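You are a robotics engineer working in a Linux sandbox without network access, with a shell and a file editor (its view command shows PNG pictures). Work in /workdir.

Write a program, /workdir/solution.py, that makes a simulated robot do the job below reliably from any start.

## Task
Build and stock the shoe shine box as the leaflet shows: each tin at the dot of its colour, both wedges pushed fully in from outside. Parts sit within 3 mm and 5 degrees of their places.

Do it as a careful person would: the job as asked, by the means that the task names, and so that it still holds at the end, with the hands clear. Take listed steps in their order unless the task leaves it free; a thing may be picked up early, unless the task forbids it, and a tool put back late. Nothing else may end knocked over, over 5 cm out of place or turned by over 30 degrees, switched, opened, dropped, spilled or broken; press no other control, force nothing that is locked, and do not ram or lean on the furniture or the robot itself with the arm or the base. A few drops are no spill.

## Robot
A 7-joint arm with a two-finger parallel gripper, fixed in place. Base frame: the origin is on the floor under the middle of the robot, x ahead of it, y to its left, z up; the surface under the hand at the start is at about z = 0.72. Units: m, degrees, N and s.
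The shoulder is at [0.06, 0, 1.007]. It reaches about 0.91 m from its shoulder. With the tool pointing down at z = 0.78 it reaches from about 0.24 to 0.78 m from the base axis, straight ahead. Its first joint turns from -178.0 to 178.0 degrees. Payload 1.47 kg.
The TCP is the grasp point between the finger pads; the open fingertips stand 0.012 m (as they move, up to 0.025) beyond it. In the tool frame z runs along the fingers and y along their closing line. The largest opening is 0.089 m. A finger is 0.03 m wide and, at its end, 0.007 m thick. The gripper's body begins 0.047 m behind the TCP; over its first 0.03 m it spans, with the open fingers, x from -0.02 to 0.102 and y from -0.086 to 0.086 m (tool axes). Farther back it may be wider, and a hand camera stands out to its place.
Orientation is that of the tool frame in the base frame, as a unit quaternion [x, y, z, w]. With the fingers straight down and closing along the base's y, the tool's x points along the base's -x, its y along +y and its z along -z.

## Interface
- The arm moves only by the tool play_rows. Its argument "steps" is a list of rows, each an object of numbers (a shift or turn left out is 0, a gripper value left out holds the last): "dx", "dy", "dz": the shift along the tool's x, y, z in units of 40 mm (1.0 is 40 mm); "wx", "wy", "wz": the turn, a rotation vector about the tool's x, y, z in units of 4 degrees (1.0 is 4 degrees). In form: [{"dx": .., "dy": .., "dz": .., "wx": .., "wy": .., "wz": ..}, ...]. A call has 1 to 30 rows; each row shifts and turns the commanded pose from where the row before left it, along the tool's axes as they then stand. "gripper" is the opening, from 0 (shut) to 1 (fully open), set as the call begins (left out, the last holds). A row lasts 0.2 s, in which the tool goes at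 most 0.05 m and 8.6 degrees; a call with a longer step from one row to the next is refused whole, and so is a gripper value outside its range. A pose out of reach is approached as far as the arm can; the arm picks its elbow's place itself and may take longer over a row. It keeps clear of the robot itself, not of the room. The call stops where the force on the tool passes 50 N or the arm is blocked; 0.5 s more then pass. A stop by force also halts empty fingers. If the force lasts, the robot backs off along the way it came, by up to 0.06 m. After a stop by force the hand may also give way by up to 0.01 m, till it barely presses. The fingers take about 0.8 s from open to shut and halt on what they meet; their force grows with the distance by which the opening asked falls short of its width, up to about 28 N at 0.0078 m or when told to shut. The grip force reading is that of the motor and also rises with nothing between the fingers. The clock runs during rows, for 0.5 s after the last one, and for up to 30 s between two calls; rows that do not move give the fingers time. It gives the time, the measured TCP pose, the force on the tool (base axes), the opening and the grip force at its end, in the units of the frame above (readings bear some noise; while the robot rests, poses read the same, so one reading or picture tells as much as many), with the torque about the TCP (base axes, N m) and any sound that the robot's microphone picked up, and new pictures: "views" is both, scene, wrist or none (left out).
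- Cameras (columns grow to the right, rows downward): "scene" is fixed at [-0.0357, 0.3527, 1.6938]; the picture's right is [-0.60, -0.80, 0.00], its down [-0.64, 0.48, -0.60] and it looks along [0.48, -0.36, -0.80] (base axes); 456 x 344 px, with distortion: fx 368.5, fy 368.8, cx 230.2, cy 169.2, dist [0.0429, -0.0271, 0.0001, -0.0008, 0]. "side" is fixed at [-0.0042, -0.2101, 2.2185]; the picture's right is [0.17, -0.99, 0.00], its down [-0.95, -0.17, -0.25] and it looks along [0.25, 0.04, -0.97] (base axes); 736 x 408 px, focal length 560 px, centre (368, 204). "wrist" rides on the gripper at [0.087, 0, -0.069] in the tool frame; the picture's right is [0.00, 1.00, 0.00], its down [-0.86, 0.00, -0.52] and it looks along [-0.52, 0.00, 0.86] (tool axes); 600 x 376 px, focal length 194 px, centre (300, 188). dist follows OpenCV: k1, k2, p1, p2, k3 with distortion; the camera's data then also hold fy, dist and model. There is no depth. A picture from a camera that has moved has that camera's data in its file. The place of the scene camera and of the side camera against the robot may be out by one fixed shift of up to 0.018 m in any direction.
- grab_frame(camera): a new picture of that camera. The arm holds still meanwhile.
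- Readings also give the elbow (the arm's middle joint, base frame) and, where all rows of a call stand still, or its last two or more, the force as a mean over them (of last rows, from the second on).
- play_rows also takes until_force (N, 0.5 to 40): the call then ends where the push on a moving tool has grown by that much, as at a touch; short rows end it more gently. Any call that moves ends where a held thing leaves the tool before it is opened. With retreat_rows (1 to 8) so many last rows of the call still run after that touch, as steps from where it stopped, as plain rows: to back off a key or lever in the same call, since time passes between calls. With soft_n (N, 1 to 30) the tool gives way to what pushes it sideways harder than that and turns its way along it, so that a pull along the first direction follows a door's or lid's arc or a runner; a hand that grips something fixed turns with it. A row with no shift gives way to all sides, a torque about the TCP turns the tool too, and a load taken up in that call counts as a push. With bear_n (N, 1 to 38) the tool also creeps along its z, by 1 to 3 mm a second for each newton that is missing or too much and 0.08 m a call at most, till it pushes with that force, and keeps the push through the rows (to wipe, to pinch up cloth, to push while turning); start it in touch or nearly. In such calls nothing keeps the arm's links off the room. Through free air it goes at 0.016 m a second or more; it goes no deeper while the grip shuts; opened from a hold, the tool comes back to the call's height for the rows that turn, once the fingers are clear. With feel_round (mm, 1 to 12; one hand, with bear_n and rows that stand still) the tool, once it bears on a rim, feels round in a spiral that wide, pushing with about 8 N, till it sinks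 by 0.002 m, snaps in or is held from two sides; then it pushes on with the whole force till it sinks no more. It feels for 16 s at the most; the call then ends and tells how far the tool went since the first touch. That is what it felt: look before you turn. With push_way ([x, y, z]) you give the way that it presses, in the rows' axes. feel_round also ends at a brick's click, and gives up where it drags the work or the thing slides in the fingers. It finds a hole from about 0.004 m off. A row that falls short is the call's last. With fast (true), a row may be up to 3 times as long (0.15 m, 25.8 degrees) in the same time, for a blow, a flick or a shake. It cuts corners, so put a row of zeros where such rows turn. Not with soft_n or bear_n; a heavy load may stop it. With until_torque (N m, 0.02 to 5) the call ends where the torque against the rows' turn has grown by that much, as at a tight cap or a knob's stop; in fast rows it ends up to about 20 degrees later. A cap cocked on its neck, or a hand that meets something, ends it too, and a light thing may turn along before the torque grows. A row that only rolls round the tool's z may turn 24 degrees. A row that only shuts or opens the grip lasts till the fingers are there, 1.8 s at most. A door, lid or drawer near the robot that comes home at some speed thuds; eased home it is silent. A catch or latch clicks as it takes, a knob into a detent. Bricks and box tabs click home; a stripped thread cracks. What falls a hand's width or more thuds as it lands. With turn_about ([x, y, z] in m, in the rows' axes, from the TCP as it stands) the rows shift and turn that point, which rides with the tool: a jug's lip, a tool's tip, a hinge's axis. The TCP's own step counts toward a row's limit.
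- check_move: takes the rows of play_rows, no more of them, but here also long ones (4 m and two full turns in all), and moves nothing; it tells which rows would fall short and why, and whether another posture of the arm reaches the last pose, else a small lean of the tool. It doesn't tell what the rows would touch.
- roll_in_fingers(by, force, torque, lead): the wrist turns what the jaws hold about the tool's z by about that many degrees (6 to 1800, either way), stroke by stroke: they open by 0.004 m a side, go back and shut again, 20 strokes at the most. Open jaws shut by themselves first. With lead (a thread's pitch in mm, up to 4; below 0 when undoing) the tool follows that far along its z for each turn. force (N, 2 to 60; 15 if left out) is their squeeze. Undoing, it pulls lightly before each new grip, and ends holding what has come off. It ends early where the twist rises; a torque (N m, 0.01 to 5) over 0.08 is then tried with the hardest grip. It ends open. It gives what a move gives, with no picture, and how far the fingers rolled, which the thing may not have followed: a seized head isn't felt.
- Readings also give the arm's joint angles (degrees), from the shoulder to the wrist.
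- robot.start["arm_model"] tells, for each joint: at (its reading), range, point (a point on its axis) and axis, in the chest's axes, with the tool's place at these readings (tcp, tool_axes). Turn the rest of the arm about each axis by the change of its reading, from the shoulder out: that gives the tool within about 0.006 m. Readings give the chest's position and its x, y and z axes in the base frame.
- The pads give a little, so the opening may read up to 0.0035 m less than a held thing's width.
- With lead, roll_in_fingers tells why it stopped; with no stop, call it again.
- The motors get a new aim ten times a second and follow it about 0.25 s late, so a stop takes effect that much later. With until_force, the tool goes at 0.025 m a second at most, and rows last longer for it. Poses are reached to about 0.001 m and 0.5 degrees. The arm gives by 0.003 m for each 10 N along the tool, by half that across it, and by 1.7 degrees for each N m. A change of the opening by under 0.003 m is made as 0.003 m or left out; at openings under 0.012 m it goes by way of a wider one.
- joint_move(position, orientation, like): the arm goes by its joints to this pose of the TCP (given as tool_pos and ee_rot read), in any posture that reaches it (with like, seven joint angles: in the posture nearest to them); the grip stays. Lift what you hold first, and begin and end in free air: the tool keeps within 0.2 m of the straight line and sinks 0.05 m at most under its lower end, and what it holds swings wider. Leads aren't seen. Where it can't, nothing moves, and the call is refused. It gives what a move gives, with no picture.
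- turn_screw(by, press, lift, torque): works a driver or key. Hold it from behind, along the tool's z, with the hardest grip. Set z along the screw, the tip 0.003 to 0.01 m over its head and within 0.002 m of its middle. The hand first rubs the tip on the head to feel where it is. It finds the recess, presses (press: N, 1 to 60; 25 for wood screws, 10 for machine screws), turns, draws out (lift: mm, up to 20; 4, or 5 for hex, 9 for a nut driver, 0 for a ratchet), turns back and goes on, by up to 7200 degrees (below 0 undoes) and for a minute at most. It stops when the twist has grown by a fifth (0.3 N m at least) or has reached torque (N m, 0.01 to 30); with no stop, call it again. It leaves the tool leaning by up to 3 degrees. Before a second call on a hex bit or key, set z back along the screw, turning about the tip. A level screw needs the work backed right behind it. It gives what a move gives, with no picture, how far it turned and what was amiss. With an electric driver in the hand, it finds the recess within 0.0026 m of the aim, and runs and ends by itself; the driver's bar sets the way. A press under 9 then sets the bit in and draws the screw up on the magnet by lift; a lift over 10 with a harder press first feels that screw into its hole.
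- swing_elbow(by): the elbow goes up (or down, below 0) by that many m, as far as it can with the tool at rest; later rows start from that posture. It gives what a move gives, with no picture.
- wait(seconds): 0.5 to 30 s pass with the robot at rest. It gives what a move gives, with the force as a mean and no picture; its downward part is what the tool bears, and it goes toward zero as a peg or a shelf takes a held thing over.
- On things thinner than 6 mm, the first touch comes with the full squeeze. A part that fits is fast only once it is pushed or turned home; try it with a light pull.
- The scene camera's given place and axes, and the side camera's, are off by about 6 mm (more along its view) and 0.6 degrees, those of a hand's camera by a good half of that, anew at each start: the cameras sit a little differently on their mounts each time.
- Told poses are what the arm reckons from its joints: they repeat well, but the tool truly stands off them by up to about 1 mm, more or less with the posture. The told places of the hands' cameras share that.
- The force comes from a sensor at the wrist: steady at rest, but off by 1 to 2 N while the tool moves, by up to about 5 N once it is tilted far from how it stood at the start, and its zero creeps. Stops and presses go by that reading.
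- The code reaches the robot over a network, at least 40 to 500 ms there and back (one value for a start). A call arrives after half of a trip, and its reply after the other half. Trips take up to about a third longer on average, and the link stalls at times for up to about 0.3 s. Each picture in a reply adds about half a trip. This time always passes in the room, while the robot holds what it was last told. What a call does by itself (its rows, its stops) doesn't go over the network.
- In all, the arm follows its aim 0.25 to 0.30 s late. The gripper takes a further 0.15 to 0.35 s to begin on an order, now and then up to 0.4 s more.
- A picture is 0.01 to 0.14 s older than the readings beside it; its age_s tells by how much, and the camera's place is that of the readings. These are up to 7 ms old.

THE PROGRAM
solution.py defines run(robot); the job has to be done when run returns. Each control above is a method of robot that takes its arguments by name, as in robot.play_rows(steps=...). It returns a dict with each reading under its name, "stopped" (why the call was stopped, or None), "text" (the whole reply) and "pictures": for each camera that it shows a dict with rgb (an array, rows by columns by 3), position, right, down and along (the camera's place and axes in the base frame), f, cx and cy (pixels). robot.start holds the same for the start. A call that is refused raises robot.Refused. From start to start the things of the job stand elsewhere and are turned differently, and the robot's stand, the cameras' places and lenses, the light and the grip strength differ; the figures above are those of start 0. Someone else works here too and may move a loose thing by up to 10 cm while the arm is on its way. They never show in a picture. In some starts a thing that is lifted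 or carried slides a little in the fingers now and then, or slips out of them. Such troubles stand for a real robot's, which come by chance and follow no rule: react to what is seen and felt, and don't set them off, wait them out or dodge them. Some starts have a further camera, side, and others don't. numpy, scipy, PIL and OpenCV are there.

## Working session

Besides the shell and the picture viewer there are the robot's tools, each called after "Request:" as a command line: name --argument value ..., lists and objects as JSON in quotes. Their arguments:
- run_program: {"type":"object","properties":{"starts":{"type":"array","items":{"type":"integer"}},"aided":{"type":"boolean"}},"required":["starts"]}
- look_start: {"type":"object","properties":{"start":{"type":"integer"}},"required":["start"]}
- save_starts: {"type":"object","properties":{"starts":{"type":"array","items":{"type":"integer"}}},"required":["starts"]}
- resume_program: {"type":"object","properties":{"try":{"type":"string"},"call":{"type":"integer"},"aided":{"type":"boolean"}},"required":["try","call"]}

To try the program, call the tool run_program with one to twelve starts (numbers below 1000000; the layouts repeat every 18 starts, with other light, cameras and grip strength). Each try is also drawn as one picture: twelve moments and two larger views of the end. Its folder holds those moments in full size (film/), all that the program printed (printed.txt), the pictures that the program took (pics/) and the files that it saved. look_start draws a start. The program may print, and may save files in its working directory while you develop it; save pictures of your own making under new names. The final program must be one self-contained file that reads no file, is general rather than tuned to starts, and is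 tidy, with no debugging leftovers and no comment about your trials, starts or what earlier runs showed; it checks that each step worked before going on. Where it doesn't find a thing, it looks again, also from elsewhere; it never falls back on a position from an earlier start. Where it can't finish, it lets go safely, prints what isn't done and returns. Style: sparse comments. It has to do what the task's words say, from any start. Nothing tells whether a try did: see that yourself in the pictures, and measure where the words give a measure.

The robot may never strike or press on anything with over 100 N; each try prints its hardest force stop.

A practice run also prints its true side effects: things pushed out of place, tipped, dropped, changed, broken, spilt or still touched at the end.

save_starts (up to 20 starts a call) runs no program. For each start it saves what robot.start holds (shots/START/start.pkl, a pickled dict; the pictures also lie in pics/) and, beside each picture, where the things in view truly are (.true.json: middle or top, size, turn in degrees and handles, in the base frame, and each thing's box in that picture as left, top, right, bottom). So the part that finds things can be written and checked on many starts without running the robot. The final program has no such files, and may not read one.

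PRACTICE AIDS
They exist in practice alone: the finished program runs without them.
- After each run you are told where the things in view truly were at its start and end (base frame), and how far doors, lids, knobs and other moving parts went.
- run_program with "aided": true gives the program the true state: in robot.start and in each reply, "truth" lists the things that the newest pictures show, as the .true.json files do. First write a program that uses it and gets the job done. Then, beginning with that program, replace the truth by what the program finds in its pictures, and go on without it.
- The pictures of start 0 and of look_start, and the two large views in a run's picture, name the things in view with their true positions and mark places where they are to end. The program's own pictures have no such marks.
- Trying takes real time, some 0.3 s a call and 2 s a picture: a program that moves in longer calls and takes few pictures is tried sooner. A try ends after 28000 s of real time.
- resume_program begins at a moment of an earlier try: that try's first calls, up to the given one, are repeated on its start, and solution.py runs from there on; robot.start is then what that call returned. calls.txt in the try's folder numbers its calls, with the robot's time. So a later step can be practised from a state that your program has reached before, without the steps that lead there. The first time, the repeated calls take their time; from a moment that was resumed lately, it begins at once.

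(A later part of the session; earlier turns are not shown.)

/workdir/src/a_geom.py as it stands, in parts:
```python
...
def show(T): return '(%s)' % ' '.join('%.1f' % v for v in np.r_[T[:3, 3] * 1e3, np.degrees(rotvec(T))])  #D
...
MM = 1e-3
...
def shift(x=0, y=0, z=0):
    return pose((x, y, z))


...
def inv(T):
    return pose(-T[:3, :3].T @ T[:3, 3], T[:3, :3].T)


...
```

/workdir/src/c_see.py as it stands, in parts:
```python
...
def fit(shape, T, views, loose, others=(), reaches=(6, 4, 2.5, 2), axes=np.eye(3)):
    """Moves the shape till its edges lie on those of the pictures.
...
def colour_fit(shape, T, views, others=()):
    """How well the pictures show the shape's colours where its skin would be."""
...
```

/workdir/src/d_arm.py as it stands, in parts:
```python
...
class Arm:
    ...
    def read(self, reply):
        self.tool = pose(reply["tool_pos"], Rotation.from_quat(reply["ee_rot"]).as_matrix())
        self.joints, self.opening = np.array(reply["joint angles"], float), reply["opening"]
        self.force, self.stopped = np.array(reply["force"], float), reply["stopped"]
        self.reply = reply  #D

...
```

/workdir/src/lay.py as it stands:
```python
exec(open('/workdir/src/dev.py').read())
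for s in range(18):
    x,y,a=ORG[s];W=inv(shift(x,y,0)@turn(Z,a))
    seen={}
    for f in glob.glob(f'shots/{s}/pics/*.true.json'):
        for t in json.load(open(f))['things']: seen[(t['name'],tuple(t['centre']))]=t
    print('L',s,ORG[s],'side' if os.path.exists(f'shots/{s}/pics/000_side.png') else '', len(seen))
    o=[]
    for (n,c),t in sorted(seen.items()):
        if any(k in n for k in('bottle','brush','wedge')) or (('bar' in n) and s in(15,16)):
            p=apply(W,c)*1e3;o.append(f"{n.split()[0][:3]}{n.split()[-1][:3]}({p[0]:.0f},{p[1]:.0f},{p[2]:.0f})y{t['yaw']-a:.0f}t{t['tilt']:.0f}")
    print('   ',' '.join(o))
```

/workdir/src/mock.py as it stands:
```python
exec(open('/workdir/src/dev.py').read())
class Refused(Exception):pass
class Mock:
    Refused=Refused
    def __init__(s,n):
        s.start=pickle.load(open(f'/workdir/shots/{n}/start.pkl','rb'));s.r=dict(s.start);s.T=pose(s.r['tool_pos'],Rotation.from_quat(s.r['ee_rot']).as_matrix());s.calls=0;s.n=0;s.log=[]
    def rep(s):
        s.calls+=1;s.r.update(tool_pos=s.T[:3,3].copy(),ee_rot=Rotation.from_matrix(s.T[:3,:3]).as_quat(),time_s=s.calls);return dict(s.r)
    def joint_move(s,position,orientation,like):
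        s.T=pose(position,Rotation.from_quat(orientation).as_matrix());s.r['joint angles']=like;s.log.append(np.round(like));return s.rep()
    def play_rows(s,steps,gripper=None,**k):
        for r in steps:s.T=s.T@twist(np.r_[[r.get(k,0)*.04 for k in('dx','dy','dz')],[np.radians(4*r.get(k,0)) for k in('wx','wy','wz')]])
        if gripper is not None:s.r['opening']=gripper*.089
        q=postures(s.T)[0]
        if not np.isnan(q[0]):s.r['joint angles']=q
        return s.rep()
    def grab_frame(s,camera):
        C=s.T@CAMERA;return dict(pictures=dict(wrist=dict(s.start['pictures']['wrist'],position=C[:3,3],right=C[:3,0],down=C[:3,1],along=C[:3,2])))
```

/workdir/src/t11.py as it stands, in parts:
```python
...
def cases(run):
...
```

```bash
cd /workdir; cat src/f_scene.py src/g_grasp.py
```

```text
# ---------------------------------------------------------------- finding things

class Bench(Mover):
    """Keeps track of what lies where. frame is at the middle of the plate's top, with its x away from the robot."""
    REGION = (-0.24, 0.23), (-0.68, 0.52)
    SURE, LIKELY = 0.5, 0.38

    def __init__(self, robot):
        super().__init__(robot)
        self.plate, self.frame = Part("base plate", Kind(PLATE, [])), shift(z=TABLE_HEIGHT - TABLE.bounds[1, 2])
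        self.plate.seated, self.cradles = True, []

    def ground(self, x, y):
        """The height of the plate, the mat or the table, against the plate's top."""
        low, high = MAT.bounds
        inside = np.minimum(np.minimum(x - low[0], high[0] - x), high[1] - np.abs(y))
        off_plate = (np.abs(x) > PLATE.bounds[1, 0]) | (np.abs(y) > PLATE.bounds[1, 1])
        return off_plate * (low[2] + (high[2] - low[2]) * np.clip(0.5 + inside / 0.03, 0, 1))

    def hiding(self, body):
        return self.standing(body) + self.cradles + (self.load(self.tool) if body is not self.held else [])

    def judge(self, body, T, views, loose, reaches=(6, 4, 2.5, 2), axes=None):
        """Fits the body near T. Returns how well the pictures then bear it out, and its pose."""
        others = self.hiding(body)
        views = best_views(body.shape, T, views, others, 4)
        T, quality = fit(body.shape, T, views, loose, others, reaches, self.frame[:3, :3] if axes is None else axes)
        return quality * min(1, colour_fit(body.shape, T, views, others) / 0.33), T

    def search(self, part, scan, rests):
        taken = [b for b in self.standing(part) if b is not self.plate]
        found = [(score * odds, T, odds) for rest, period, odds in rests
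                 for score, T in scan.candidates(part.shape, rest, period, 6, taken)]
        found = [(*self.judge(part, T, scan.views, (6, 6, 4, 5, 5, 6)), odds)
                 for _, T, odds in sorted(found, key=lambda c: -c[0])[:8]]
        for _, T, odds in sorted(found, key=lambda c: -c[0] * c[2])[:2]:
            back = pose(apply(T, part.shape.centre))
            found.append((*self.judge(part, back @ turn(Z, 180) @ inv(back) @ T, scan.views, (4, 4, 3, 4, 4, 4)), odds))
        for merit, T, odds in sorted(found, key=lambda c: -c[0] * c[2]):
            body = Body(part.name, part.shape, T)
            if all(body.gap(b, 0) > -4 * MM and np.linalg.norm(body.centre - b.centre) > 0.012 for b in self.standing(part)):
                return merit * odds, T
        return 0, None

    def find(self, part, scan, least):
        merit, T = self.search(part, scan, part.kind.rests[:1])
        if merit < self.SURE + 0.2 and part.kind.rests[1:]:
            merit, T = max((merit, T), self.search(part, scan, part.kind.rests[1:]), key=lambda c: c[0])
        part.T = T if merit > least else None
        part.merit = merit  #D
        return part.T is not None

    def spot_plate(self, views):
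        scan = Scan(views, self.frame, (0, 0.85), (-0.7, 0.7), lambda x, y: 0 * x)
        found = [self.judge(self.plate, T @ turn(Z, yaw), views, (15, 15, 10, 1, 1, 4), (8, 5, 3, 2))
                 for _, T in scan.candidates(PLATE, AS_IS, 360, 4) for yaw in (0, 180)]
        log('plate', [round(f[0], 2) for f in found])  #D
        return max(found + [(0, None)], key=lambda c: c[0])

    def find_plate(self):
        bearing, views = heading(outward(self.tool[:3, 3])), []
        for aside in (0, 35, -35, 70, -70):
            self.travel(pose(SHOULDER) @ turn(Z, bearing + aside) @ shift(0.42, 0, 0.08) @ turn(Y, -15) @ DOWN)
            views.append(self.look())
            merit, T = self.spot_plate(views)
            if merit > self.SURE:
                return self.settle(T, UNSEEN)
        raise Trouble("the base plate was not found")

    def settle(self, T, floor):
        """Takes T as the plate's pose, and puts the furniture around it."""
        self.plate.T = T
        self.frame = pose(T[:3, 3]) @ turn(Z, heading(T[:3, 0] * np.sign(T[:3, 0] @ outward(T[:3, 3]))))
        self.floor = Body("floor", floor, self.frame)
        self.fixtures[1:] = [Body("furniture", shape, self.frame) for shape in (MAT, TABLE, LEAFLETS, CORNER_STOPS)]

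    def calibrate(self):
        """Fits the plate and the camera's mount together, and fixes the plate's height by touching it."""
        views = self.look_at(self.plate.T[:3, 3], 0.26, heading(self.frame[:3, 0]) + np.array([-110, -40, 40, 110]))
        T, _ = fit(PLATE, self.plate.T, views, (10, 10, 5, 1, 1, 3), reaches=(12, 8, 5))
        top = apply(T, PLATE.skin[PLATE.normal[:, 2] > 0.9])
        View.pine = np.median(np.vstack([v.sample(v.linear, v.project(top[v.shows(top)])[None])[0] for v in views]), axis=0)
        T, _ = fit(PLATE, T, views, (5, 5, 5, 0.3, 0.3, 2, 4, 4, 4, 0.4, 0.4, 0.4), reaches=(6, 4, 2.5, 2, 2))
        spot = pose(apply(T, (0.07, 0.015, 0))) @ turn(Z, heading(outward(T[:3, 3]))) @ DOWN @ shift(z=-finger_reach(0))
        self.grip(0)
        self.travel(self.over(spot))
        above = self.aim
        self.slide(shift(z=0.03) @ spot)
        touched = not self.slide(shift(z=-0.014) @ spot, 0.003, until_force=3)
        lower = spot[2, 3] - self.tool[2, 3]
        self.slide(above)
        self.grip(FULL_OPENING)
        if touched and abs(lower) < 0.012:
            T, _ = fit(PLATE, shift(z=-lower) @ T, views, (5, 5, 0.01, 0.1, 0.1, 2, 4, 4, 4, 0.4, 0.4, 0.4), reaches=(4, 2.5, 2, 2))
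        log('calibrated', touched, lower * 1e3, show(T), show(View.mount))  #D
        self.settle(T, UNSEEN)
        return views

    def sweep(self):
        """Looks over the whole bench."""
        spots = [(0.11, 0.33), (-0.05, 0.33), (-0.05, 0.12), (0.11, 0.12), (0.11, -0.12), (-0.05, -0.12),
                 (-0.05, -0.32), (0.11, -0.32), (0.11, -0.5), (-0.05, -0.5)]
        return [view for x, y in spots for view in self.look_at(apply(self.frame, (x, y, -0.02)), 0.28, [heading(self.frame[:3, 0])])]

    def survey(self, parts):
        if RESUME: return restore(self, parts)  #D
        self.find_plate()
        views = self.calibrate()
        dots = self.read_dots(views)
        scan = Scan(views + self.sweep(), self.frame, *self.REGION, self.ground)
        self.parts = [self.plate] + parts
        for part in parts:
            if self.find(part, scan, self.LIKELY) and part.kind.cradle and angle(part.T[:3, 2], Z) < 10:
                self.cradles.append(Body("cradle", part.kind.cradle, part.T))
        log('found', [(p.name, round(p.merit, 2)) for p in parts], dots)  #D
        if all(part.T is not None for part in parts if part.kind is PANEL_KIND):
            self.settle(self.plate.T, STRAYS)
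        return dots

    def read_dots(self, views):
        """The colours of the dots beside the tin slots."""
        seen = []
        for _, y in TIN_SLOTS:
            dot = apply(self.plate.T, MM * slab(ring(2, DOT_X, y, 8), [0]))
            seen.append(np.median(np.vstack([v.sample(v.linear, v.project(dot)[None])[0][v.shows(dot)] for v in views]), axis=0))
        log('dots', np.array([[likeness(s, c) for c in TINS] for s in seen]))  #D
        return max(itertools.permutations(TINS), key=lambda order: sum(np.log(likeness(s, c) + 1e-6) for s, c in zip(seen, order)))

    def recheck(self, views, near, within):
        """Loses the loose parts around a place that these views no longer bear out."""
        for part in self.standing():
            skin = apply(part.T, part.shape.skin[::5])
            if not part.seated and np.linalg.norm(part.centre - near) < within:
                clear = [view for view in views if view.shows(skin, self.hiding(part)).mean() > 0.8]
                if clear:
                    merit, T = self.judge(part, part.T, clear, (2, 2, 1, 1, 1, 2))
                    if merit < self.LIKELY / 2 or apart(T, part.T, part.shape.centre)[0] > 0.005:
                        log('recheck loses', part.name, merit)  #D
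                        part.lose()

    def look_for(self, part):
        """Looks around the part's last place, then over the whole bench; other lost parts are sought too."""
        views, yaws = [], heading(self.frame[:3, 0]) + np.array([-70, 0, 70])
        if part.last_place is not None:
            x, y, _ = apply(inv(self.frame), part.last_place)
            near = apply(self.frame, (x, y, 0))
            views = self.look_at(near, 0.25, yaws)
            self.recheck(views, near, 0.2)
            self.find_lost(Scan(views, self.frame, (x - 0.2, x + 0.2), (y - 0.2, y + 0.2), self.ground), self.SURE)
        if part.T is None:
            self.find_lost(Scan(views + self.sweep(), self.frame, *self.REGION, self.ground), self.LIKELY)
        if part.T is None:
            raise Trouble(f"the {part.name} was not found")

    def find_lost(self, scan, least):
        for part in self.parts:
            if part.T is None:
                self.find(part, scan, least)
                log('sought', part.name, part.merit, part.T is not None and show(inv(self.frame) @ part.T))  #D


# ---------------------------------------------------------------- planning grips

class Site:
    """A pose in which a part lies or is to lie, and the grips with which the hand can take it or leave it there.

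    The part comes in along way, over the length run. The fingers open by play.
    """
    BACK = 0.04

    def __init__(self, bench, part, T, way=-Z, run=0.0, play=PLAY):
        self.bench, self.part, self.T, self.way, self.run, self.play, self.tried = bench, part, T, way, run, play, {}
        self.obstacles = bench.standing(part) + bench.cradles + bench.fixtures
        self.tools = T @ part.kind.spins[:, None] @ part.kind.grips[0]
        reach = finger_reach(part.kind.grips[1])
        across, level, down = np.moveaxis(np.abs(self.tools[..., 2, :3]), -1, 0)
        lowest = self.tools[..., 2, 3] - reach * down - 0.0155 * across - part.kind.grips[1] / 2 * level
        fair = (self.tools[..., 2, 2] < -0.3) & (level < 0.6) & (lowest > Body("", part.shape, T).bottom - 0.008)
        joints = postures(self.tools[fair])
        strain = np.maximum(0, 1 - np.minimum(joints - JOINT_LIMITS[:, 0], JOINT_LIMITS[:, 1] - joints)[:, [1, 3, 5, 6]] / 20)
        cost = ((np.arccos(down[fair].clip(0, 1)) / 0.6) ** 2 + (level[fair] / 0.25) ** 2 + (strain ** 2).sum(1)
                + np.abs(joints[:, 6]) / 400 + np.abs(joints[:, 4]) / 200)
        self.costs = np.full(fair.shape, np.inf)
        self.costs[fair] = np.nan_to_num(cost, nan=np.inf)
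        self.least = self.costs.min(0)

    def room(self, tool, width, limit=0.005):
        """The free distance around the hand on its ways in and out, up to the limit; none if out of reach."""
        def narrowed(limit, *movers):
            for a, b in itertools.product(movers, self.obstacles):
                limit = a.gap(b, limit) if limit > MM else 0
            return limit

        limit = narrowed(limit, *(Body("hand", hand_shape(width + wider), tool) for wider in (self.play, 0)))
        if limit > MM:
            ends = [tool @ shift(z=-self.BACK), pose(-self.run * self.way) @ tool]
            joints = postures([tool] + [shift(z=rise) @ T for T in ends for rise in (0, 0.06, 0.12)])
            if np.isnan(joints).any() or np.ptp(joints, axis=0).max() > 60:
                return 0
            limit = min(limit, narrowed(0.015, forearm_at(tool, joints[0])) - 0.01)
            limit = narrowed(limit, *(Body("hand", hand_shape(width + self.play), T) for T in ends + [(tool + ends[0]) / 2]))
        return limit

    def best(self, grip):
        """The least cost of that grip here, and the spin of the part that has it."""
        if grip not in self.tried:
            self.tried[grip] = np.inf, None
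            for spin in np.argsort(self.costs[:, grip])[:10]:
                if self.costs[spin, grip] < self.tried[grip][0]:
                    self.bench.effort += 1
                    room = self.room(self.tools[spin, grip], self.part.kind.grips[1][grip])
                    cost = self.costs[spin, grip] + ((0.005 - room) / 0.003) ** 2
                    if room > 1.2 * MM and cost < self.tried[grip][0]:
                        self.tried[grip] = cost, self.part.kind.spins[spin]
            self.least[grip] = self.tried[grip][0]
        return self.tried[grip]


class Planner(Bench):
    """Finds a grip that takes a part to its seat, or to a free spot from which another grip does."""
    effort = 0

    def pair(self, start, goal, effort):
        """The best grip for both sites and its cost, as far as that many tries tell."""
        kind, best, last = start.part.kind, (np.inf, None), self.effort + effort
        bounds = start.least + goal.least + kind.grips[2]
        for grip in np.argsort(bounds).tolist():
            if bounds[grip] >= best[0] or self.effort > last:
                break
            if not kind.admits(grip):
                start.least[grip] = goal.least[grip] = np.inf
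            elif start.best(grip)[0] < np.inf:
                cost = start.best(grip)[0] + goal.best(grip)[0] + kind.grips[2][grip]
                best = min(best, (cost, grip), key=lambda c: c[0])
        return best

    def stops(self, part, rests, count=3):
        """Poses on free spots of the mat in which the part stays where it is put."""
        (x0, y0, _), (x1, y1, height) = MAT.bounds
        xs, ys = np.arange(x0 + 0.01, x1 - 0.005, 0.01), np.arange(y0 + 0.01, y1 - 0.005, 0.01)
        spots = box(xs, ys, [height])
        taken = KDTree(np.vstack([apply(inv(self.frame) @ b.T, b.shape.probes)[:, :2] for b in self.standing(part) + self.cradles]))
        free = taken.query(spots[:, :2])[0].reshape(len(xs), len(ys))
        remote = np.abs(np.linalg.norm((apply(self.frame, spots) - SHOULDER)[:, :2], axis=1) - 0.48)
        for rest, period, _ in (part.kind.rests[i] for i in rests):
            for yaw in range(0, period, 30):
                T = turn(Z, yaw) @ rest
                cells = np.round(apply(T, part.shape.probes)[:, :2] / 0.01).astype(int)
                middle = np.abs(cells).max(0)
                footprint = np.zeros(2 * middle + 1, bool)
                footprint[tuple((cells + middle).T)] = True
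                clear = ndimage.minimum_filter(free, footprint=footprint, mode="constant").ravel()
                merit = np.where(clear > 0.018, np.minimum(clear, 0.09) - 0.2 * remote, -np.inf)
                for _ in range(count):
                    if merit.max() > -np.inf:
                        spot = spots[merit.argmax()]
                        merit[np.linalg.norm(spots - spot, axis=1) < 0.09] = -np.inf
                        yield self.frame @ pose(spot) @ T

    def plan_aside(self, part, ghosts):
        """If the part would be hard to take with these bodies in place, a move that gets it out of their way."""
        def shut_in(T):
            site = Site(self, part, T)
            site.obstacles += ghosts
            return site

        here = shut_in(part.T)
        cost = self.pair(here, here, 300)[0]
        if cost > 8:
            start = Site(self, part, part.T)
            moves = [(*self.pair(start, goal, 60), goal) for goal in map(shut_in, self.stops(part, part.kind.steady[:1]))]
            least, grip, goal = min(moves + [(np.inf, None, None)], key=lambda move: move[0])
            log('aside', part.name, cost, least, len(moves))  #D
            if least < cost - 3:
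                return start, grip, goal
        return None

    def plan(self, part, seat):
        """The first move on the cheapest way to the seat, as (start, grip, goal)."""
        start = Site(self, part, part.T)
        sites = [start, seat]
        direct = self.pair(start, seat, 600)
        if direct[0] > 8:
            sites += [Site(self, part, T) for T in self.stops(part, part.kind.steady)]
        costs = np.array([[(a.least + b.least + part.kind.grips[2]).min() + 2 for b in sites] for a in sites])
        costs[0, 1], grips = direct[0] + 2, {(0, 1): direct[1]}
        last = self.effort + 8000
        while self.effort < last:
            lengths, before = dijkstra(costs, indices=0, return_predecessors=True)
            if lengths[1] == np.inf:
                break
            way = [1]
            while way[0]:
                way.insert(0, int(before[way[0]]))
            untried = [move for move in zip(way, way[1:]) if move not in grips]
            if not untried:
                log('plan', part.name, way, round(lengths[1], 2), 'effort', self.effort - last + 8000, len(sites))  #D
                return start, grips[0, way[1]], sites[way[1]]
            (a, b), self.effort = untried[0], self.effort + 1
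            cost, grips[a, b] = self.pair(sites[a], sites[b], 150)
            costs[a, b] = cost + 2
            costs = self.raise_bounds(costs, sites, grips, (a, b))
        raise Blocked(f"no grip gets the {part.name} to its place")

    @staticmethod
    def raise_bounds(costs, sites, grips, changed):
        for i in changed:
            for j, other in enumerate(sites):
                bound = (sites[i].least + other.least + other.part.kind.grips[2]).min() + 2
                for move in {(i, j), (j, i)} - set(grips):
                    costs[move] = bound
        return costs
```

```bash
cd /workdir; ls runs | tail -12; for d in runs/014_*; do echo "== $d"; grep -B3 -A3 -E "slipped" $d/log.txt | cut -c1-200; done; cat src/t11.py; cat src/t12.py
```

```text
011_start13
012_start0
012_start13
013_start0
014_start37
014_start39
014_start40
014_start41
014_start42
014_start43
014_start50
014_start52
== runs/014_start37
take beige brush grip (-0.0 0.0 42.5 0.0 180.0 0.0) tilt 8 t 304.9
  confirm 0.88 (1.7 0.0 -0.4 -0.1 0.7 -0.2)
  confirm 0.83 (0.6 -0.2 -0.2 0.2 0.9 0.1)
TROUBLE the beige brush slipped out of the fingers 330.4 170 the held thing left the tool; the commanded pose is now the measured one [-0.5  4.9  0.9]
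state 172 333.0
sought beige brush 0.810943381761897 (28.1 -136.5 0.0 -2.6 -4.1 137.9)
plan beige brush [0, 1] 2.82 effort 0 2
== runs/014_start39
== runs/014_start40
== runs/014_start41
== runs/014_start42
== runs/014_start43
take bottle grip (-0.0 0.0 57.7 180.0 -0.0 0.0) tilt 0 t 301.0
  confirm 0.93 (0.0 -0.6 -0.0 -0.2 0.2 -0.1)
  confirm 0.91 (-0.0 0.1 -0.0 0.1 0.1 -0.1)
TROUBLE the bottle slipped out of the fingers 315.7 196 stopped in row 6: the held thing left the tool; the commanded pose is now the measured one [-0.8 -0.2 -0.2]
state 198 317.9
plan bottle [0, 1] 2.7 effort 0 2
take bottle grip (2.8 0.0 57.3 -0.0 -165.0 -0.0) tilt 16 t 317.9
--
take top bar grip (-0.0 0.0 28.1 180.0 -0.0 0.0) tilt 0 t 490.0
  confirm 0.85 (-0.2 -0.0 -0.2 0.0 0.2 0.1)
  confirm 0.83 (0.0 -0.3 -0.1 -0.1 -0.2 0.0)
TROUBLE the top bar slipped out of the fingers 507.5 328 stopped in row 5: the held thing left the tool; the commanded pose is now the measured one [-0.1 -0.3 -0.5]
state 330 509.6
aside wedge inf 1.2872886011289104 36
take wedge grip (-14.0 0.0 32.0 0.0 180.0 0.0) tilt 1 t 509.6
== runs/014_start50
== runs/014_start52
take slat grip (56.0 0.0 45.8 180.0 -0.0 0.0) tilt 0 t 756.7
  confirm 0.94 (0.5 -0.7 -0.0 -0.3 -0.2 -0.1)
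  confirm 0.88 (0.7 -0.1 -0.0 -0.3 -0.3 0.0)
TROUBLE the slat slipped out of the fingers 778.0 396 stopped in row 4: the held thing left the tool; the commanded pose is now the measured one [-0.1 -0.3 -0.3]
state 398 780.6
plan slat [0, 1] 2.98 effort 0 2
take slat grip (56.0 0.0 45.8 180.0 -0.0 0.0) tilt 0 t 780.6
# overlays of dumped gauge/seated cases: t11.py run name [tag]
exec(open('/workdir/src/dev.py').read())
SH={'top bar':BAR,'slat':SLAT,'end panel':PANEL,'footrest':FOOTREST,'bowl':BOWL,'bottle':BOTTLE,'dauber':DAUBER,'wedge':WEDGE,'base plate':PLATE}
SH.update({c+' tin':s for c,s in TINS.items()});SH.update({c+' brush':s for c,s in BRUSHES.items()})
def cases(run):
    d='/workdir/runs/'+run;f=open(d+'/dump.pkl','rb');pics={}
    for p in sorted(glob.glob(d+'/pics/*wrist.json')):pics[p[:-5]+'.png']=np.array(json.load(open(p))['position'])
    while True:
        try:tag,name,T,told,op,mount,pine,others=pickle.load(f)
        except EOFError:return
        p=min(pics,key=lambda k:np.linalg.norm(pics[k]-told[:3,3]));View.mount,View.pine=mount,pine
        v=loadview(p,op);v.told=told;v.hand.T=told@inv(CAMERA)
        yield tag,Body(name,SH[name],T),v,[Body(n,SH[n],t) for n,t in others]
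if __name__=='__main__':
    ims=[]
    for run in sys.argv[1].split(','):
        for tag,b,v,o in cases(run):
            if b.name==sys.argv[2] and (len(sys.argv)<4 or tag==sys.argv[3]):
                im=draw(v,[b],others=o,size=(420,380),pad=25,gamma=.55);cv2.putText(im,run[-2:]+' '+tag+' '+v.path[-13:-10],(3,14),0,.5,(0,255,255),1);ims.append(im)
    sheet(ims,3)
# offline: restore a state of a run and plan on from there on the mock: t12.py run n
exec(open('/workdir/src/mock.py').read())
src=open('/workdir/src/t9.py').read();exec(src[src.index('class J(Job)'):src.index('verbose=')]);del J.survey
def resume(run,n=None):
    global RESUME,out
    L=[eval(l) for l in open(f'/workdir/runs/{run}/states.txt')];RESUME=[s for s in L if n is None or s['n']==n][0];out=[]
    j=J(Mock(int(run.split('start')[1])%18));j.prepare();j.swing(postures(j.aim)[0]);return j
def rel(j,T):return show(inv(j.frame)@T)
if __name__=='__main__':
    j=resume(sys.argv[1],int(sys.argv[2]) if len(sys.argv)>2 else None)
    try:j.build()
    except Trouble as e:print('STOPPED',e)
    print('; '.join(out))
```

```bash
cd /workdir; for d in runs/014_*; do echo "== $d"; grep -E "SLID" $d/log.txt | cut -c1-200; done; python src/lay.py | cut -c1-260
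```

```text
== runs/014_start37
  gauge 0.26 (-0.0 0.0 0.0 0.0 -0.0 0.0) 0.42 (0.9 -0.0 3.4 -0.0 -0.1 0.0) 4.4 SLID
  gauge 0.54 (-0.0 -0.1 -0.0 -0.0 -0.0 0.0) 0.75 (-3.7 -0.1 1.2 -0.0 0.6 -0.0) 4.6 SLID
== runs/014_start39
== runs/014_start40
== runs/014_start41
  gauge 0.3 (0.0 -0.1 -0.0 -0.0 -0.0 -0.0) 0.46 (0.5 -0.1 4.5 -0.0 -0.0 -0.0) 4.9 SLID
  gauge 0.57 (0.0 -0.1 0.0 -0.0 0.0 0.0) 0.75 (-3.1 -0.0 0.8 -0.0 1.3 -0.0) 4.3 SLID
== runs/014_start42
== runs/014_start43
== runs/014_start50
== runs/014_start52
  gauge 0.28 (-0.0 0.0 -0.0 0.0 0.0 -0.0) 0.68 (-0.0 -0.1 6.4 -0.0 1.1 -0.0) 7.1 SLID
  gauge 0.28 (-0.0 -0.0 0.0 0.0 0.0 0.0) 0.7 (-4.2 -0.1 -1.2 0.0 10.0 0.0) 4.8 SLID
L 0 (0.44, -0.07, 0) side 16
    beibru(-45,-365,746)y-86t0 blabru(-115,-365,746)y-94t0 darwed(-166,318,739)y-21t0 darwed(-125,-268,739)y-90t0 whibot(39,-447,768)y143t0 whibot(68,-354,768)y59t0
L 1 (0.396, 0.298, 45) side 16
    beibru(-124,-463,745)y-128t9 blabru(-128,-337,746)y111t0 darwed(-174,239,739)y-44t0 darwed(-124,-107,739)y-95t0 whibot(139,-305,768)y-215t0 whibot(49,-486,734)y132t90
L 2 (0.326, 0.368, 45) side 16
    beibru(-13,-424,746)y-164t0 blabru(-116,-365,746)y-94t0 darwed(-193,146,730)y97t0 darwed(-102,-245,739)y-164t0 whibot(83,-416,768)y81t0 whibot(176,-494,735)y-175t90
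L 3 (0.432, 0.262, 45) side 16
    beibru(9,-400,746)y-23t0 blabru(-126,-420,746)y-139t0 darwed(-177,257,739)y44t0 darwed(-134,-94,739)y2t0 whibot(-117,-254,768)y17t0 whibot(-58,-259,768)y-13t0
L 4 (0.396, 0.368, 45) side 16
    beibru(30,-441,746)y129t0 blabru(-131,-368,746)y-157t0 darwed(-96,305,739)y19t0 darwed(-27,-263,739)y66t0 whibot(3,-351,768)y-82t0 whibot(114,-306,768)y-91t0
L 5 (0.44, -0.17, 0) side 16
    beibru(-63,-333,746)y97t0 blabru(34,-352,746)y110t0 darwed(-171,299,739)y66t0 darwed(-121,-284,739)y-77t0 whibot(-126,-120,768)y-148t0 whibot(-79,-501,753)y-66t56
L 6 (0.466, 0.298, 45) side 16
    beibru(-45,-366,746)y-86t0 blabru(-128,-421,746)y135t0 darwed(-113,129,739)y-89t0 darwed(80,-317,739)y-152t0 whibot(-130,-330,768)y-12t0 whibot(38,-445,768)y-66t0
L 7 (0.432, 0.404, 45) side 16
    beibru(24,-315,746)y-167t0 blabru(-127,-453,746)y-100t7 darwed(-94,241,739)y-195t0 darwed(-126,-66,739)y-91t0 whibot(-100,-326,768)y-92t0 whibot(58,-427,768)y-136t0
L 8 (0.432, 0.262, 45) side 16
    beibru(-36,-428,746)y-77t0 blabru(-116,-365,746)y-94t0 darwed(-177,242,739)y-6t0 darwed(-119,-158,739)y-75t0 whibot(-70,-271,768)y-83t0 whibot(117,-411,768)y-166t0
L 9 (0.44, 0.03, 0) side 16
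    beibru(-20,-447,746)y144t0 blabru(-62,-333,746)y-92t0 darwed(-185,296,733)y170t90 darwed(-125,-268,739)y-90t0 whibot(13,-311,768)y-103t0 whibot(96,-440,768)y123t0
L 10 (0.432, 0.332, 45) side 16
    beibru(144,-489,736)y-175t86 blabru(-114,-441,746)y-176t0 darwed(-140,161,739)y-158t0 darwed(-68,-273,739)y-117t0 whibot(-129,-354,768)y-61t0 whibot(78,-341,768)y-182t0
L 11 (0.44, -0.12, 0) side 16
    beibru(-67,-368,746)y-172t0 blabru(22,-485,736)y3t86 darwed(-185,278,733)y177t90 darwed(-41,-270,739)y-57t0 whibot(109,-307,768)y-41t0 whibot(117,-436,768)y-142t0
L 12 (0.466, 0.368, 45) side 16
    beibru(-134,-95,746)y103t0 blabru(34,-366,746)y95t0 darwed(-166,308,739)y-197t0 darwed(-105,-284,739)y28t0 whibot(-58,-491,737)y19t86 whibot(47,-492,735)y-21t90
L 13 (0.44, -0.02, 0) side 16
    beibru(-135,-442,746)y-21t0 blabru(-130,-354,746)y12t0 darwed(-163,145,739)y24t0 darwed(-62,-292,739)y158t0 whibot(-75,-236,768)y98t0 whibot(1,-369,768)y-158t0
L 14 (0.44, 0.03, 0) side 16
    beibru(8,-350,746)y134t0 blabru(-129,-457,746)y63t10 darwed(-130,-124,739)y86t0 darwed(-128,238,739)y-169t0 whibot(-33,-252,768)y104t0 whibot(134,-421,768)y-8t0
L 15 (0.466, 0.298, 45) side 16
    beibru(30,-428,746)y-194t0 blabru(-115,-366,746)y-94t0 darwed(-139,317,739)y-105t0 darwed(-91,-284,739)y26t0 pinbar(181,14,744)y109t5 whibot(-55,-492,737)y-162t86 whibot(143,-404,768)y-70t0
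L 16 (0.39, 0.08, 0) side 16
    beibru(-111,-353,746)y105t0 blabru(-131,-490,739)y170t78 darwed(-150,139,739)y161t0 darwed(87,-302,739)y133t0 pinbar(131,10,748)y86t0 whibot(14,-490,735)y150t90 whibot(147,-500,734)y179t90
L 17 (0.36, 0.404, 45) side 16
    beibru(-21,-429,746)y78t0 blabru(142,-443,746)y88t0 darwed(-139,308,739)y71t0 darwed(-57,-267,739)y111t0 whibot(-100,-319,768)y82t0 whibot(-81,-469,759)y25t0
```

```bash
cd /workdir; export OMP_NUM_THREADS=1 OPENBLAS_NUM_THREADS=1; cat src/dev.py | head -60; cat > src/t13.py <<'EOF'
src=open('/workdir/src/t11.py').read();exec(src[:src.index("if __name__")])
for run in sys.argv[1].split(','):
    for tag,b,v,o in cases(run):
        if tag!='gauge':continue
        tool=v.hand.T;hold=inv(tool)@b.T;res=[]
        for s in (0,3,6,9,12):
            T,q=fit(b.shape,tool@shift(z=s*MM)@hold,[v],(0.5,0.3,0.7,.15,.5,.15),o,(3,2.5,2),tool[:3,:3])
            res.append((q*min(1,colour_fit(b.shape,T,[v],o)/.33),T))
        best=max(range(5),key=lambda i:res[i][0]-(.1 if i else 0))
        if best or res[0][0]<.45: print(run[-2:],v.path[-13:-10],b.name,' '.join('%.2f'%r[0] for r in res),best,show(inv(tool)@res[best][1]@inv(hold)))
EOF
time python src/t13.py 014_start37,014_start41,014_start42,014_start43,014_start50,014_start52
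```

```text
import sys,json,glob,os,pickle
sys.path.insert(0,'/workdir/src')
for f in sorted(glob.glob('/workdir/src/[a-h]_*.py')): exec(compile(open(f).read(),f,'exec'))
from util import loadpic,ORG
dump=lambda *a:None
log=print
np.set_printoptions(precision=3,suppress=True,linewidth=170)
CAMT=pose((.0865,0,-.0701),np.array([[0,1,0],[-.8558,0,-.5173],[-.5173,0,.8558]]).T)
def loadview(path,opening=.089):
    c=loadpic(path);T=pose(c['position'],np.c_[c['right'],c['down'],c['along']]);v=View(c,opening);v.path=path;return v
def draw(v,bodies,s=3,pad=12,others=(),size=None,gamma=.75,full=False):
    im=cv2.resize((255*(v.rgb[...,::-1]/255)**gamma).astype('u1'),None,fx=s,fy=s,interpolation=cv2.INTER_CUBIC);allp=[]
    for b in bodies:
        _,px,_=v.outline(b.shape,b.T,others);allp.append(px)
        for p in px:cv2.circle(im,tuple(int(k) for k in np.round(((p+.5)*s-.5)*4)),4,(255,0,255),-1,cv2.LINE_AA,2)
    allp=np.vstack(allp)
    if full or not len(allp):out=im
    else:
        lo=np.maximum((allp.min(0)-pad)*s,0).astype(int);hi=((allp.max(0)+pad)*s).astype(int);out=im[lo[1]:hi[1],lo[0]:hi[0]]
    out=out[::-1,::-1]
    if size:
        k=min(size[0]/out.shape[1],size[1]/out.shape[0]);out=cv2.resize(out,None,fx=k,fy=k,interpolation=cv2.INTER_AREA)[:size[1],:size[0]]
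        out=np.pad(out,((0,size[1]-out.shape[0]),(0,size[0]-out.shape[1]),(0,0)))
    return np.ascontiguousarray(out)
def sheet(ims,cols,out='/workdir/v/m.png'):
    ims=list(ims)
    while len(ims)%cols:ims.append(ims[0]*0)
    cv2.imwrite(out,np.vstack([np.hstack(ims[i:i+cols]) for i in range(0,len(ims),cols)]))

def surveys(): return sorted(glob.glob('/workdir/runs/00[78]_start*'),key=lambda d:int(d.split('start')[-1])%18)
def layout(d): return int(d.rstrip('/').split('start')[-1])%18
def load_run(d): return [loadview(p) for p in sorted(glob.glob(d+'/pics/*wrist.png'))]
def truth(n):
    seen={}
    for f in glob.glob(f'/workdir/shots/{n}/pics/*.true.json'):
        for t in json.load(open(f))['things']: seen[(t['name'],tuple(np.round(t['centre'],2)))]=t
    return list(seen.values())
keep=lambda *a:None
37 066 black tin 0.31 0.34 0.35 0.18 0.28 0 (-0.0 0.0 -0.0 0.0 0.0 0.0)
37 070 black tin 0.26 0.34 0.39 0.22 0.28 2 (-0.1 0.0 5.7 0.0 0.0 0.0)
37 334 dauber 0.30 0.25 0.22 0.20 0.22 0 (-0.2 -0.0 -0.2 0.0 0.0 -0.0)
37 528 end panel 0.62 0.74 0.82 0.64 0.64 2 (-0.4 -0.1 5.8 -0.0 -0.2 -0.0)
41 064 black tin 0.43 0.17 0.26 0.13 0.18 0 (0.1 -0.1 0.4 0.0 0.0 -0.0)
41 068 black tin 0.42 0.20 0.27 0.14 0.18 0 (-0.1 -0.0 -0.2 0.0 -0.0 -0.0)
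41 152 blue tin 0.29 0.37 0.44 0.27 0.22 2 (-0.1 -0.1 5.9 -0.0 0.0 -0.0)
41 155 blue tin 0.44 0.29 0.20 0.16 0.13 0 (-0.1 -0.0 0.0 -0.0 0.0 -0.0)
42 067 black tin 0.40 0.24 0.27 0.10 0.10 0 (0.0 -0.0 0.1 0.0 0.0 -0.0)
42 071 black tin 0.36 0.15 0.28 0.11 0.07 0 (0.0 -0.0 0.1 0.0 0.0 -0.0)
42 158 blue tin 0.43 0.18 0.17 0.34 0.19 0 (-0.2 0.0 -0.2 -0.0 0.0 0.0)
43 063 black tin 0.40 0.21 0.26 0.13 0.08 0 (0.1 -0.0 0.2 -0.0 -0.0 -0.0)
43 067 black tin 0.41 0.23 0.22 0.16 0.14 0 (0.0 -0.0 0.1 -0.0 0.0 -0.0)
50 070 black tin 0.38 0.23 0.28 0.16 0.19 0 (-0.0 0.1 0.0 0.0 -0.0 0.0)
52 068 black tin 0.34 0.16 0.15 0.09 0.09 0 (-0.1 -0.1 -0.3 -0.0 0.0 -0.0)
52 072 black tin 0.30 0.27 0.16 0.14 0.13 0 (-0.1 -0.0 -0.1 0.0 0.0 -0.0)
52 187 black brush 0.27 0.32 0.63 0.43 0.39 2 (-0.1 -0.2 6.3 -0.0 0.5 -0.0)
52 549 wedge 0.43 0.17 0.41 0.11 0.15 0 (-0.2 -0.0 -0.3 0.0 0.1 0.0)
52 556 wedge 0.13 0.05 0.04 0.08 0.11 0 (-0.2 0.0 -0.4 0.0 0.0 0.0)
52 612 wedge 0.29 0.25 0.33 0.21 0.07 0 (-0.0 -0.0 0.0 0.0 0.0 0.0)
52 620 wedge 0.09 0.04 0.03 0.05 0.11 0 (-0.0 -0.0 0.0 -0.0 -0.0 0.0)
52 664 wedge 0.17 0.15 0.15 0.03 0.03 0 (0.1 0.0 0.3 -0.0 -0.0 -0.0)
real	0m25.537s
user	0m23.741s
sys	0m0.351s
```

```bash
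cd /workdir; for s in 41 42 43 50 52; do echo "== $s"; awk '/take top bar/{c++} c>=2' runs/014_start$s/log.txt | grep -vE "^state|confirm" | tail -22 | cut -c1-150; done
```

```text
== 41
== 42
  gauge 0.44 (0.1 0.1 0.1 0.0 0.0 -0.0) 0.61 (0.7 0.1 -0.1 0.0 -0.8 -0.0) 0.9 
  anchor 0.1 (-0.1 -0.5 -0.0 0.0 -0.0 -0.0)
  gauge 0.63 (0.0 -0.0 0.0 -0.0 0.0 -0.0) 0.88 (-1.1 0.0 1.6 -0.0 -1.7 -0.0) 0.5 
  anchor 0.63 (0.1 -0.1 -0.0 -0.0 0.0 -0.0)
TROUBLE the wedge does not go in 775.5 433 None [-0.5  0.5  0.4]
  gauge 0.77 (-0.0 0.0 0.0 -0.0 0.0 -0.0) 0.86 (-1.2 0.1 1.5 -0.0 0.6 -0.0) 0.3 
  put down (-0.5 0.3 0.3 0.0 0.1 0.0)
  lies 0.8 (-0.1 -0.4 -0.0 0.6 -0.5 0.9)
plan wedge [0, 1] 4.54 effort 0 2
take wedge grip (-26.0 0.0 28.0 180.0 -0.0 0.0) tilt 1 t 794.0
  gauge 0.78 (-0.1 -0.1 -0.1 -0.0 0.0 0.0) 0.84 (-0.3 -0.0 0.9 0.0 -2.6 0.0) 0.5 
  anchor 0.62 (-0.3 0.2 -0.0 -0.0 -0.0 -0.0)
  gauge 0.62 (0.0 -0.0 0.0 -0.0 0.0 0.0) 0.83 (0.8 -0.0 -0.1 -0.0 -2.1 0.0) 0.9 
  anchor 0.61 (0.2 -0.4 -0.1 -0.0 -0.0 0.0)
  seated 0.27 (3.2 -0.5 -1.9 -0.1 -0.1 -0.3)
TROUBLE no grip gets the wedge to its place 829.6 466 None [-0.4  0.6  0.5]
TROUBLE no grip gets the wedge to its place 833.1 468 None [-0.7  0.4  0.3]
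TROUBLE no grip gets the wedge to its place 836.1 470 None [-1.   0.4  0.3]
TROUBLE no grip gets the wedge to its place 839.1 472 None [-0.6  1.   0. ]
TROUBLE no grip gets the wedge to its place 842.1 474 None [-0.4  0.6  0.3]
TROUBLE no grip gets the wedge to its place 845.1 476 None [-0.7  0.6  0.2]
time 847.9 cpu 51
== 43
== 50
  anchor 0.75 (0.0 -0.4 -0.0 0.0 0.0 -0.0)
  gauge 0.79 (0.1 0.0 0.1 0.0 0.0 -0.0) 0.81 (0.3 0.0 0.0 -0.0 0.1 -0.0) 0.5 
  anchor 0.71 (-0.0 0.1 -0.0 0.0 -0.0 0.0)
  gauge 0.82 (0.0 0.0 0.1 0.0 0.0 -0.0) 0.84 (-0.4 0.0 0.7 0.0 0.2 -0.0) 0.2 
  anchor 0.72 (0.2 -0.0 0.0 -0.0 -0.0 0.0)
  seated 0.84 (-0.3 -0.5 -0.2 -0.1 -0.3 -0.5)
plan wedge [0, 1] 4.56 effort 0 2
take wedge grip (-26.0 0.0 32.0 0.0 180.0 0.0) tilt 1 t 1006.6
  gauge 0.61 (-0.0 0.1 -0.0 -0.0 0.0 -0.0) 0.89 (-1.8 0.1 0.2 -0.0 1.0 -0.0) 0.4 
  anchor 0.75 (0.1 0.4 -0.1 0.0 -0.0 -0.0)
  gauge 0.61 (0.0 0.1 0.0 -0.0 0.0 -0.0) 0.9 (-1.8 0.1 -0.0 -0.0 1.4 -0.0) 0.4 
  anchor 0.64 (-0.1 -0.4 0.0 -0.0 0.0 0.0)
  seated 0.65 (0.3 0.3 0.3 -0.1 -0.4 0.2)
plan footrest [0, 1] 3.39 effort 0 2
take footrest grip (-36.0 0.0 29.8 0.0 180.0 0.0) tilt 0 t 1045.8
  gauge 0.59 (0.0 0.1 -0.1 0.0 -0.1 0.0) 0.62 (1.0 -0.0 -1.6 -0.0 0.4 -0.0) 0.9 
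  anchor 0.97 (-0.0 0.4 0.0 0.0 -0.0 0.0)
  gauge 0.6 (0.0 0.1 0.0 0.0 -0.1 0.0) 0.64 (1.2 -0.1 -1.9 -0.0 0.5 -0.0) 1.1 
  anchor 0.87 (-0.1 0.2 0.0 0.0 0.0 0.1)
  insert (0.0 0.5 14.8 -0.1 -0.4 -0.1) (0.1 0.7 1.0 0.1 0.1 -0.2)  (-0.2 0.7 1.1 0.1 -0.1 -0.2)  
  seated 0.79 (-0.5 0.3 1.7 -0.1 0.4 -0.1)
time 1086.1 cpu 56
== 52
  lies 0.29 (0.1 -0.6 0.0 -0.8 -0.2 -0.3)
sought wedge 0.7639334820100094 (-131.1 217.9 -22.1 0.6 2.6 -36.2)
sought wedge 0.6310837583529456 (-74.7 164.4 -19.1 84.6 -0.1 0.9)
plan wedge [0, 1] 4.71 effort 0 2
take wedge grip (-26.0 0.0 28.0 0.0 180.0 0.0) tilt 3 t 1085.1
  gauge 0.52 (-0.0 -0.1 -0.0 0.0 -0.0 0.0) 0.79 (0.1 -0.2 0.1 0.0 -1.2 0.0) 1.0 
  anchor 0.75 (-0.1 0.2 -0.1 -0.0 -0.0 -0.0)
  gauge 0.52 (-0.0 -0.1 -0.0 0.0 -0.0 0.0) 0.75 (-0.1 -0.1 0.7 0.0 -1.6 0.0) 0.9 
  anchor 0.45 (-0.2 0.3 -0.0 0.0 -0.0 -0.0)
  gauge 0.71 (0.0 -0.1 0.0 0.0 0.0 0.0) 0.72 (-1.2 -0.1 1.2 0.0 -0.1 0.0) 0.2 
  anchor 0.25 (-0.6 0.4 -0.1 0.0 0.0 -0.0)
  gauge 0.6 (-0.0 -0.0 -0.0 -0.0 -0.0 0.0) 0.73 (-0.5 -0.1 1.1 0.0 -1.4 0.0) 0.6 
  anchor 0.24 (-0.7 0.3 -0.1 0.0 0.0 0.0)
TROUBLE the wedge does not go in 1130.8 602 None [-0.5 -3.7  2.1]
  gauge 0.13 (0.0 0.0 0.0 -0.0 -0.0 0.0) 0.28 (-1.1 0.0 -1.3 -0.0 4.9 -0.0) 2.3 
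  put down (-0.1 0.2 6.0 -0.2 -0.1 -0.2)
  lies 0.47 (-0.2 -0.8 -0.0 -0.9 -1.4 -0.7)
TROUBLE no grip gets the wedge to its place 1148.8 613 None [ 0.3 -0.3 -0.2]
TROUBLE no grip gets the wedge to its place 1152.7 615 None [ 0.5 -0.5 -0.2]
TROUBLE no grip gets the wedge to its place 1155.7 617 None [ 0.5 -0.4 -0.4]
TROUBLE no grip gets the wedge to its place 1158.8 619 None [ 0.4 -0.3 -0.3]
time 1161.9 cpu 89
```

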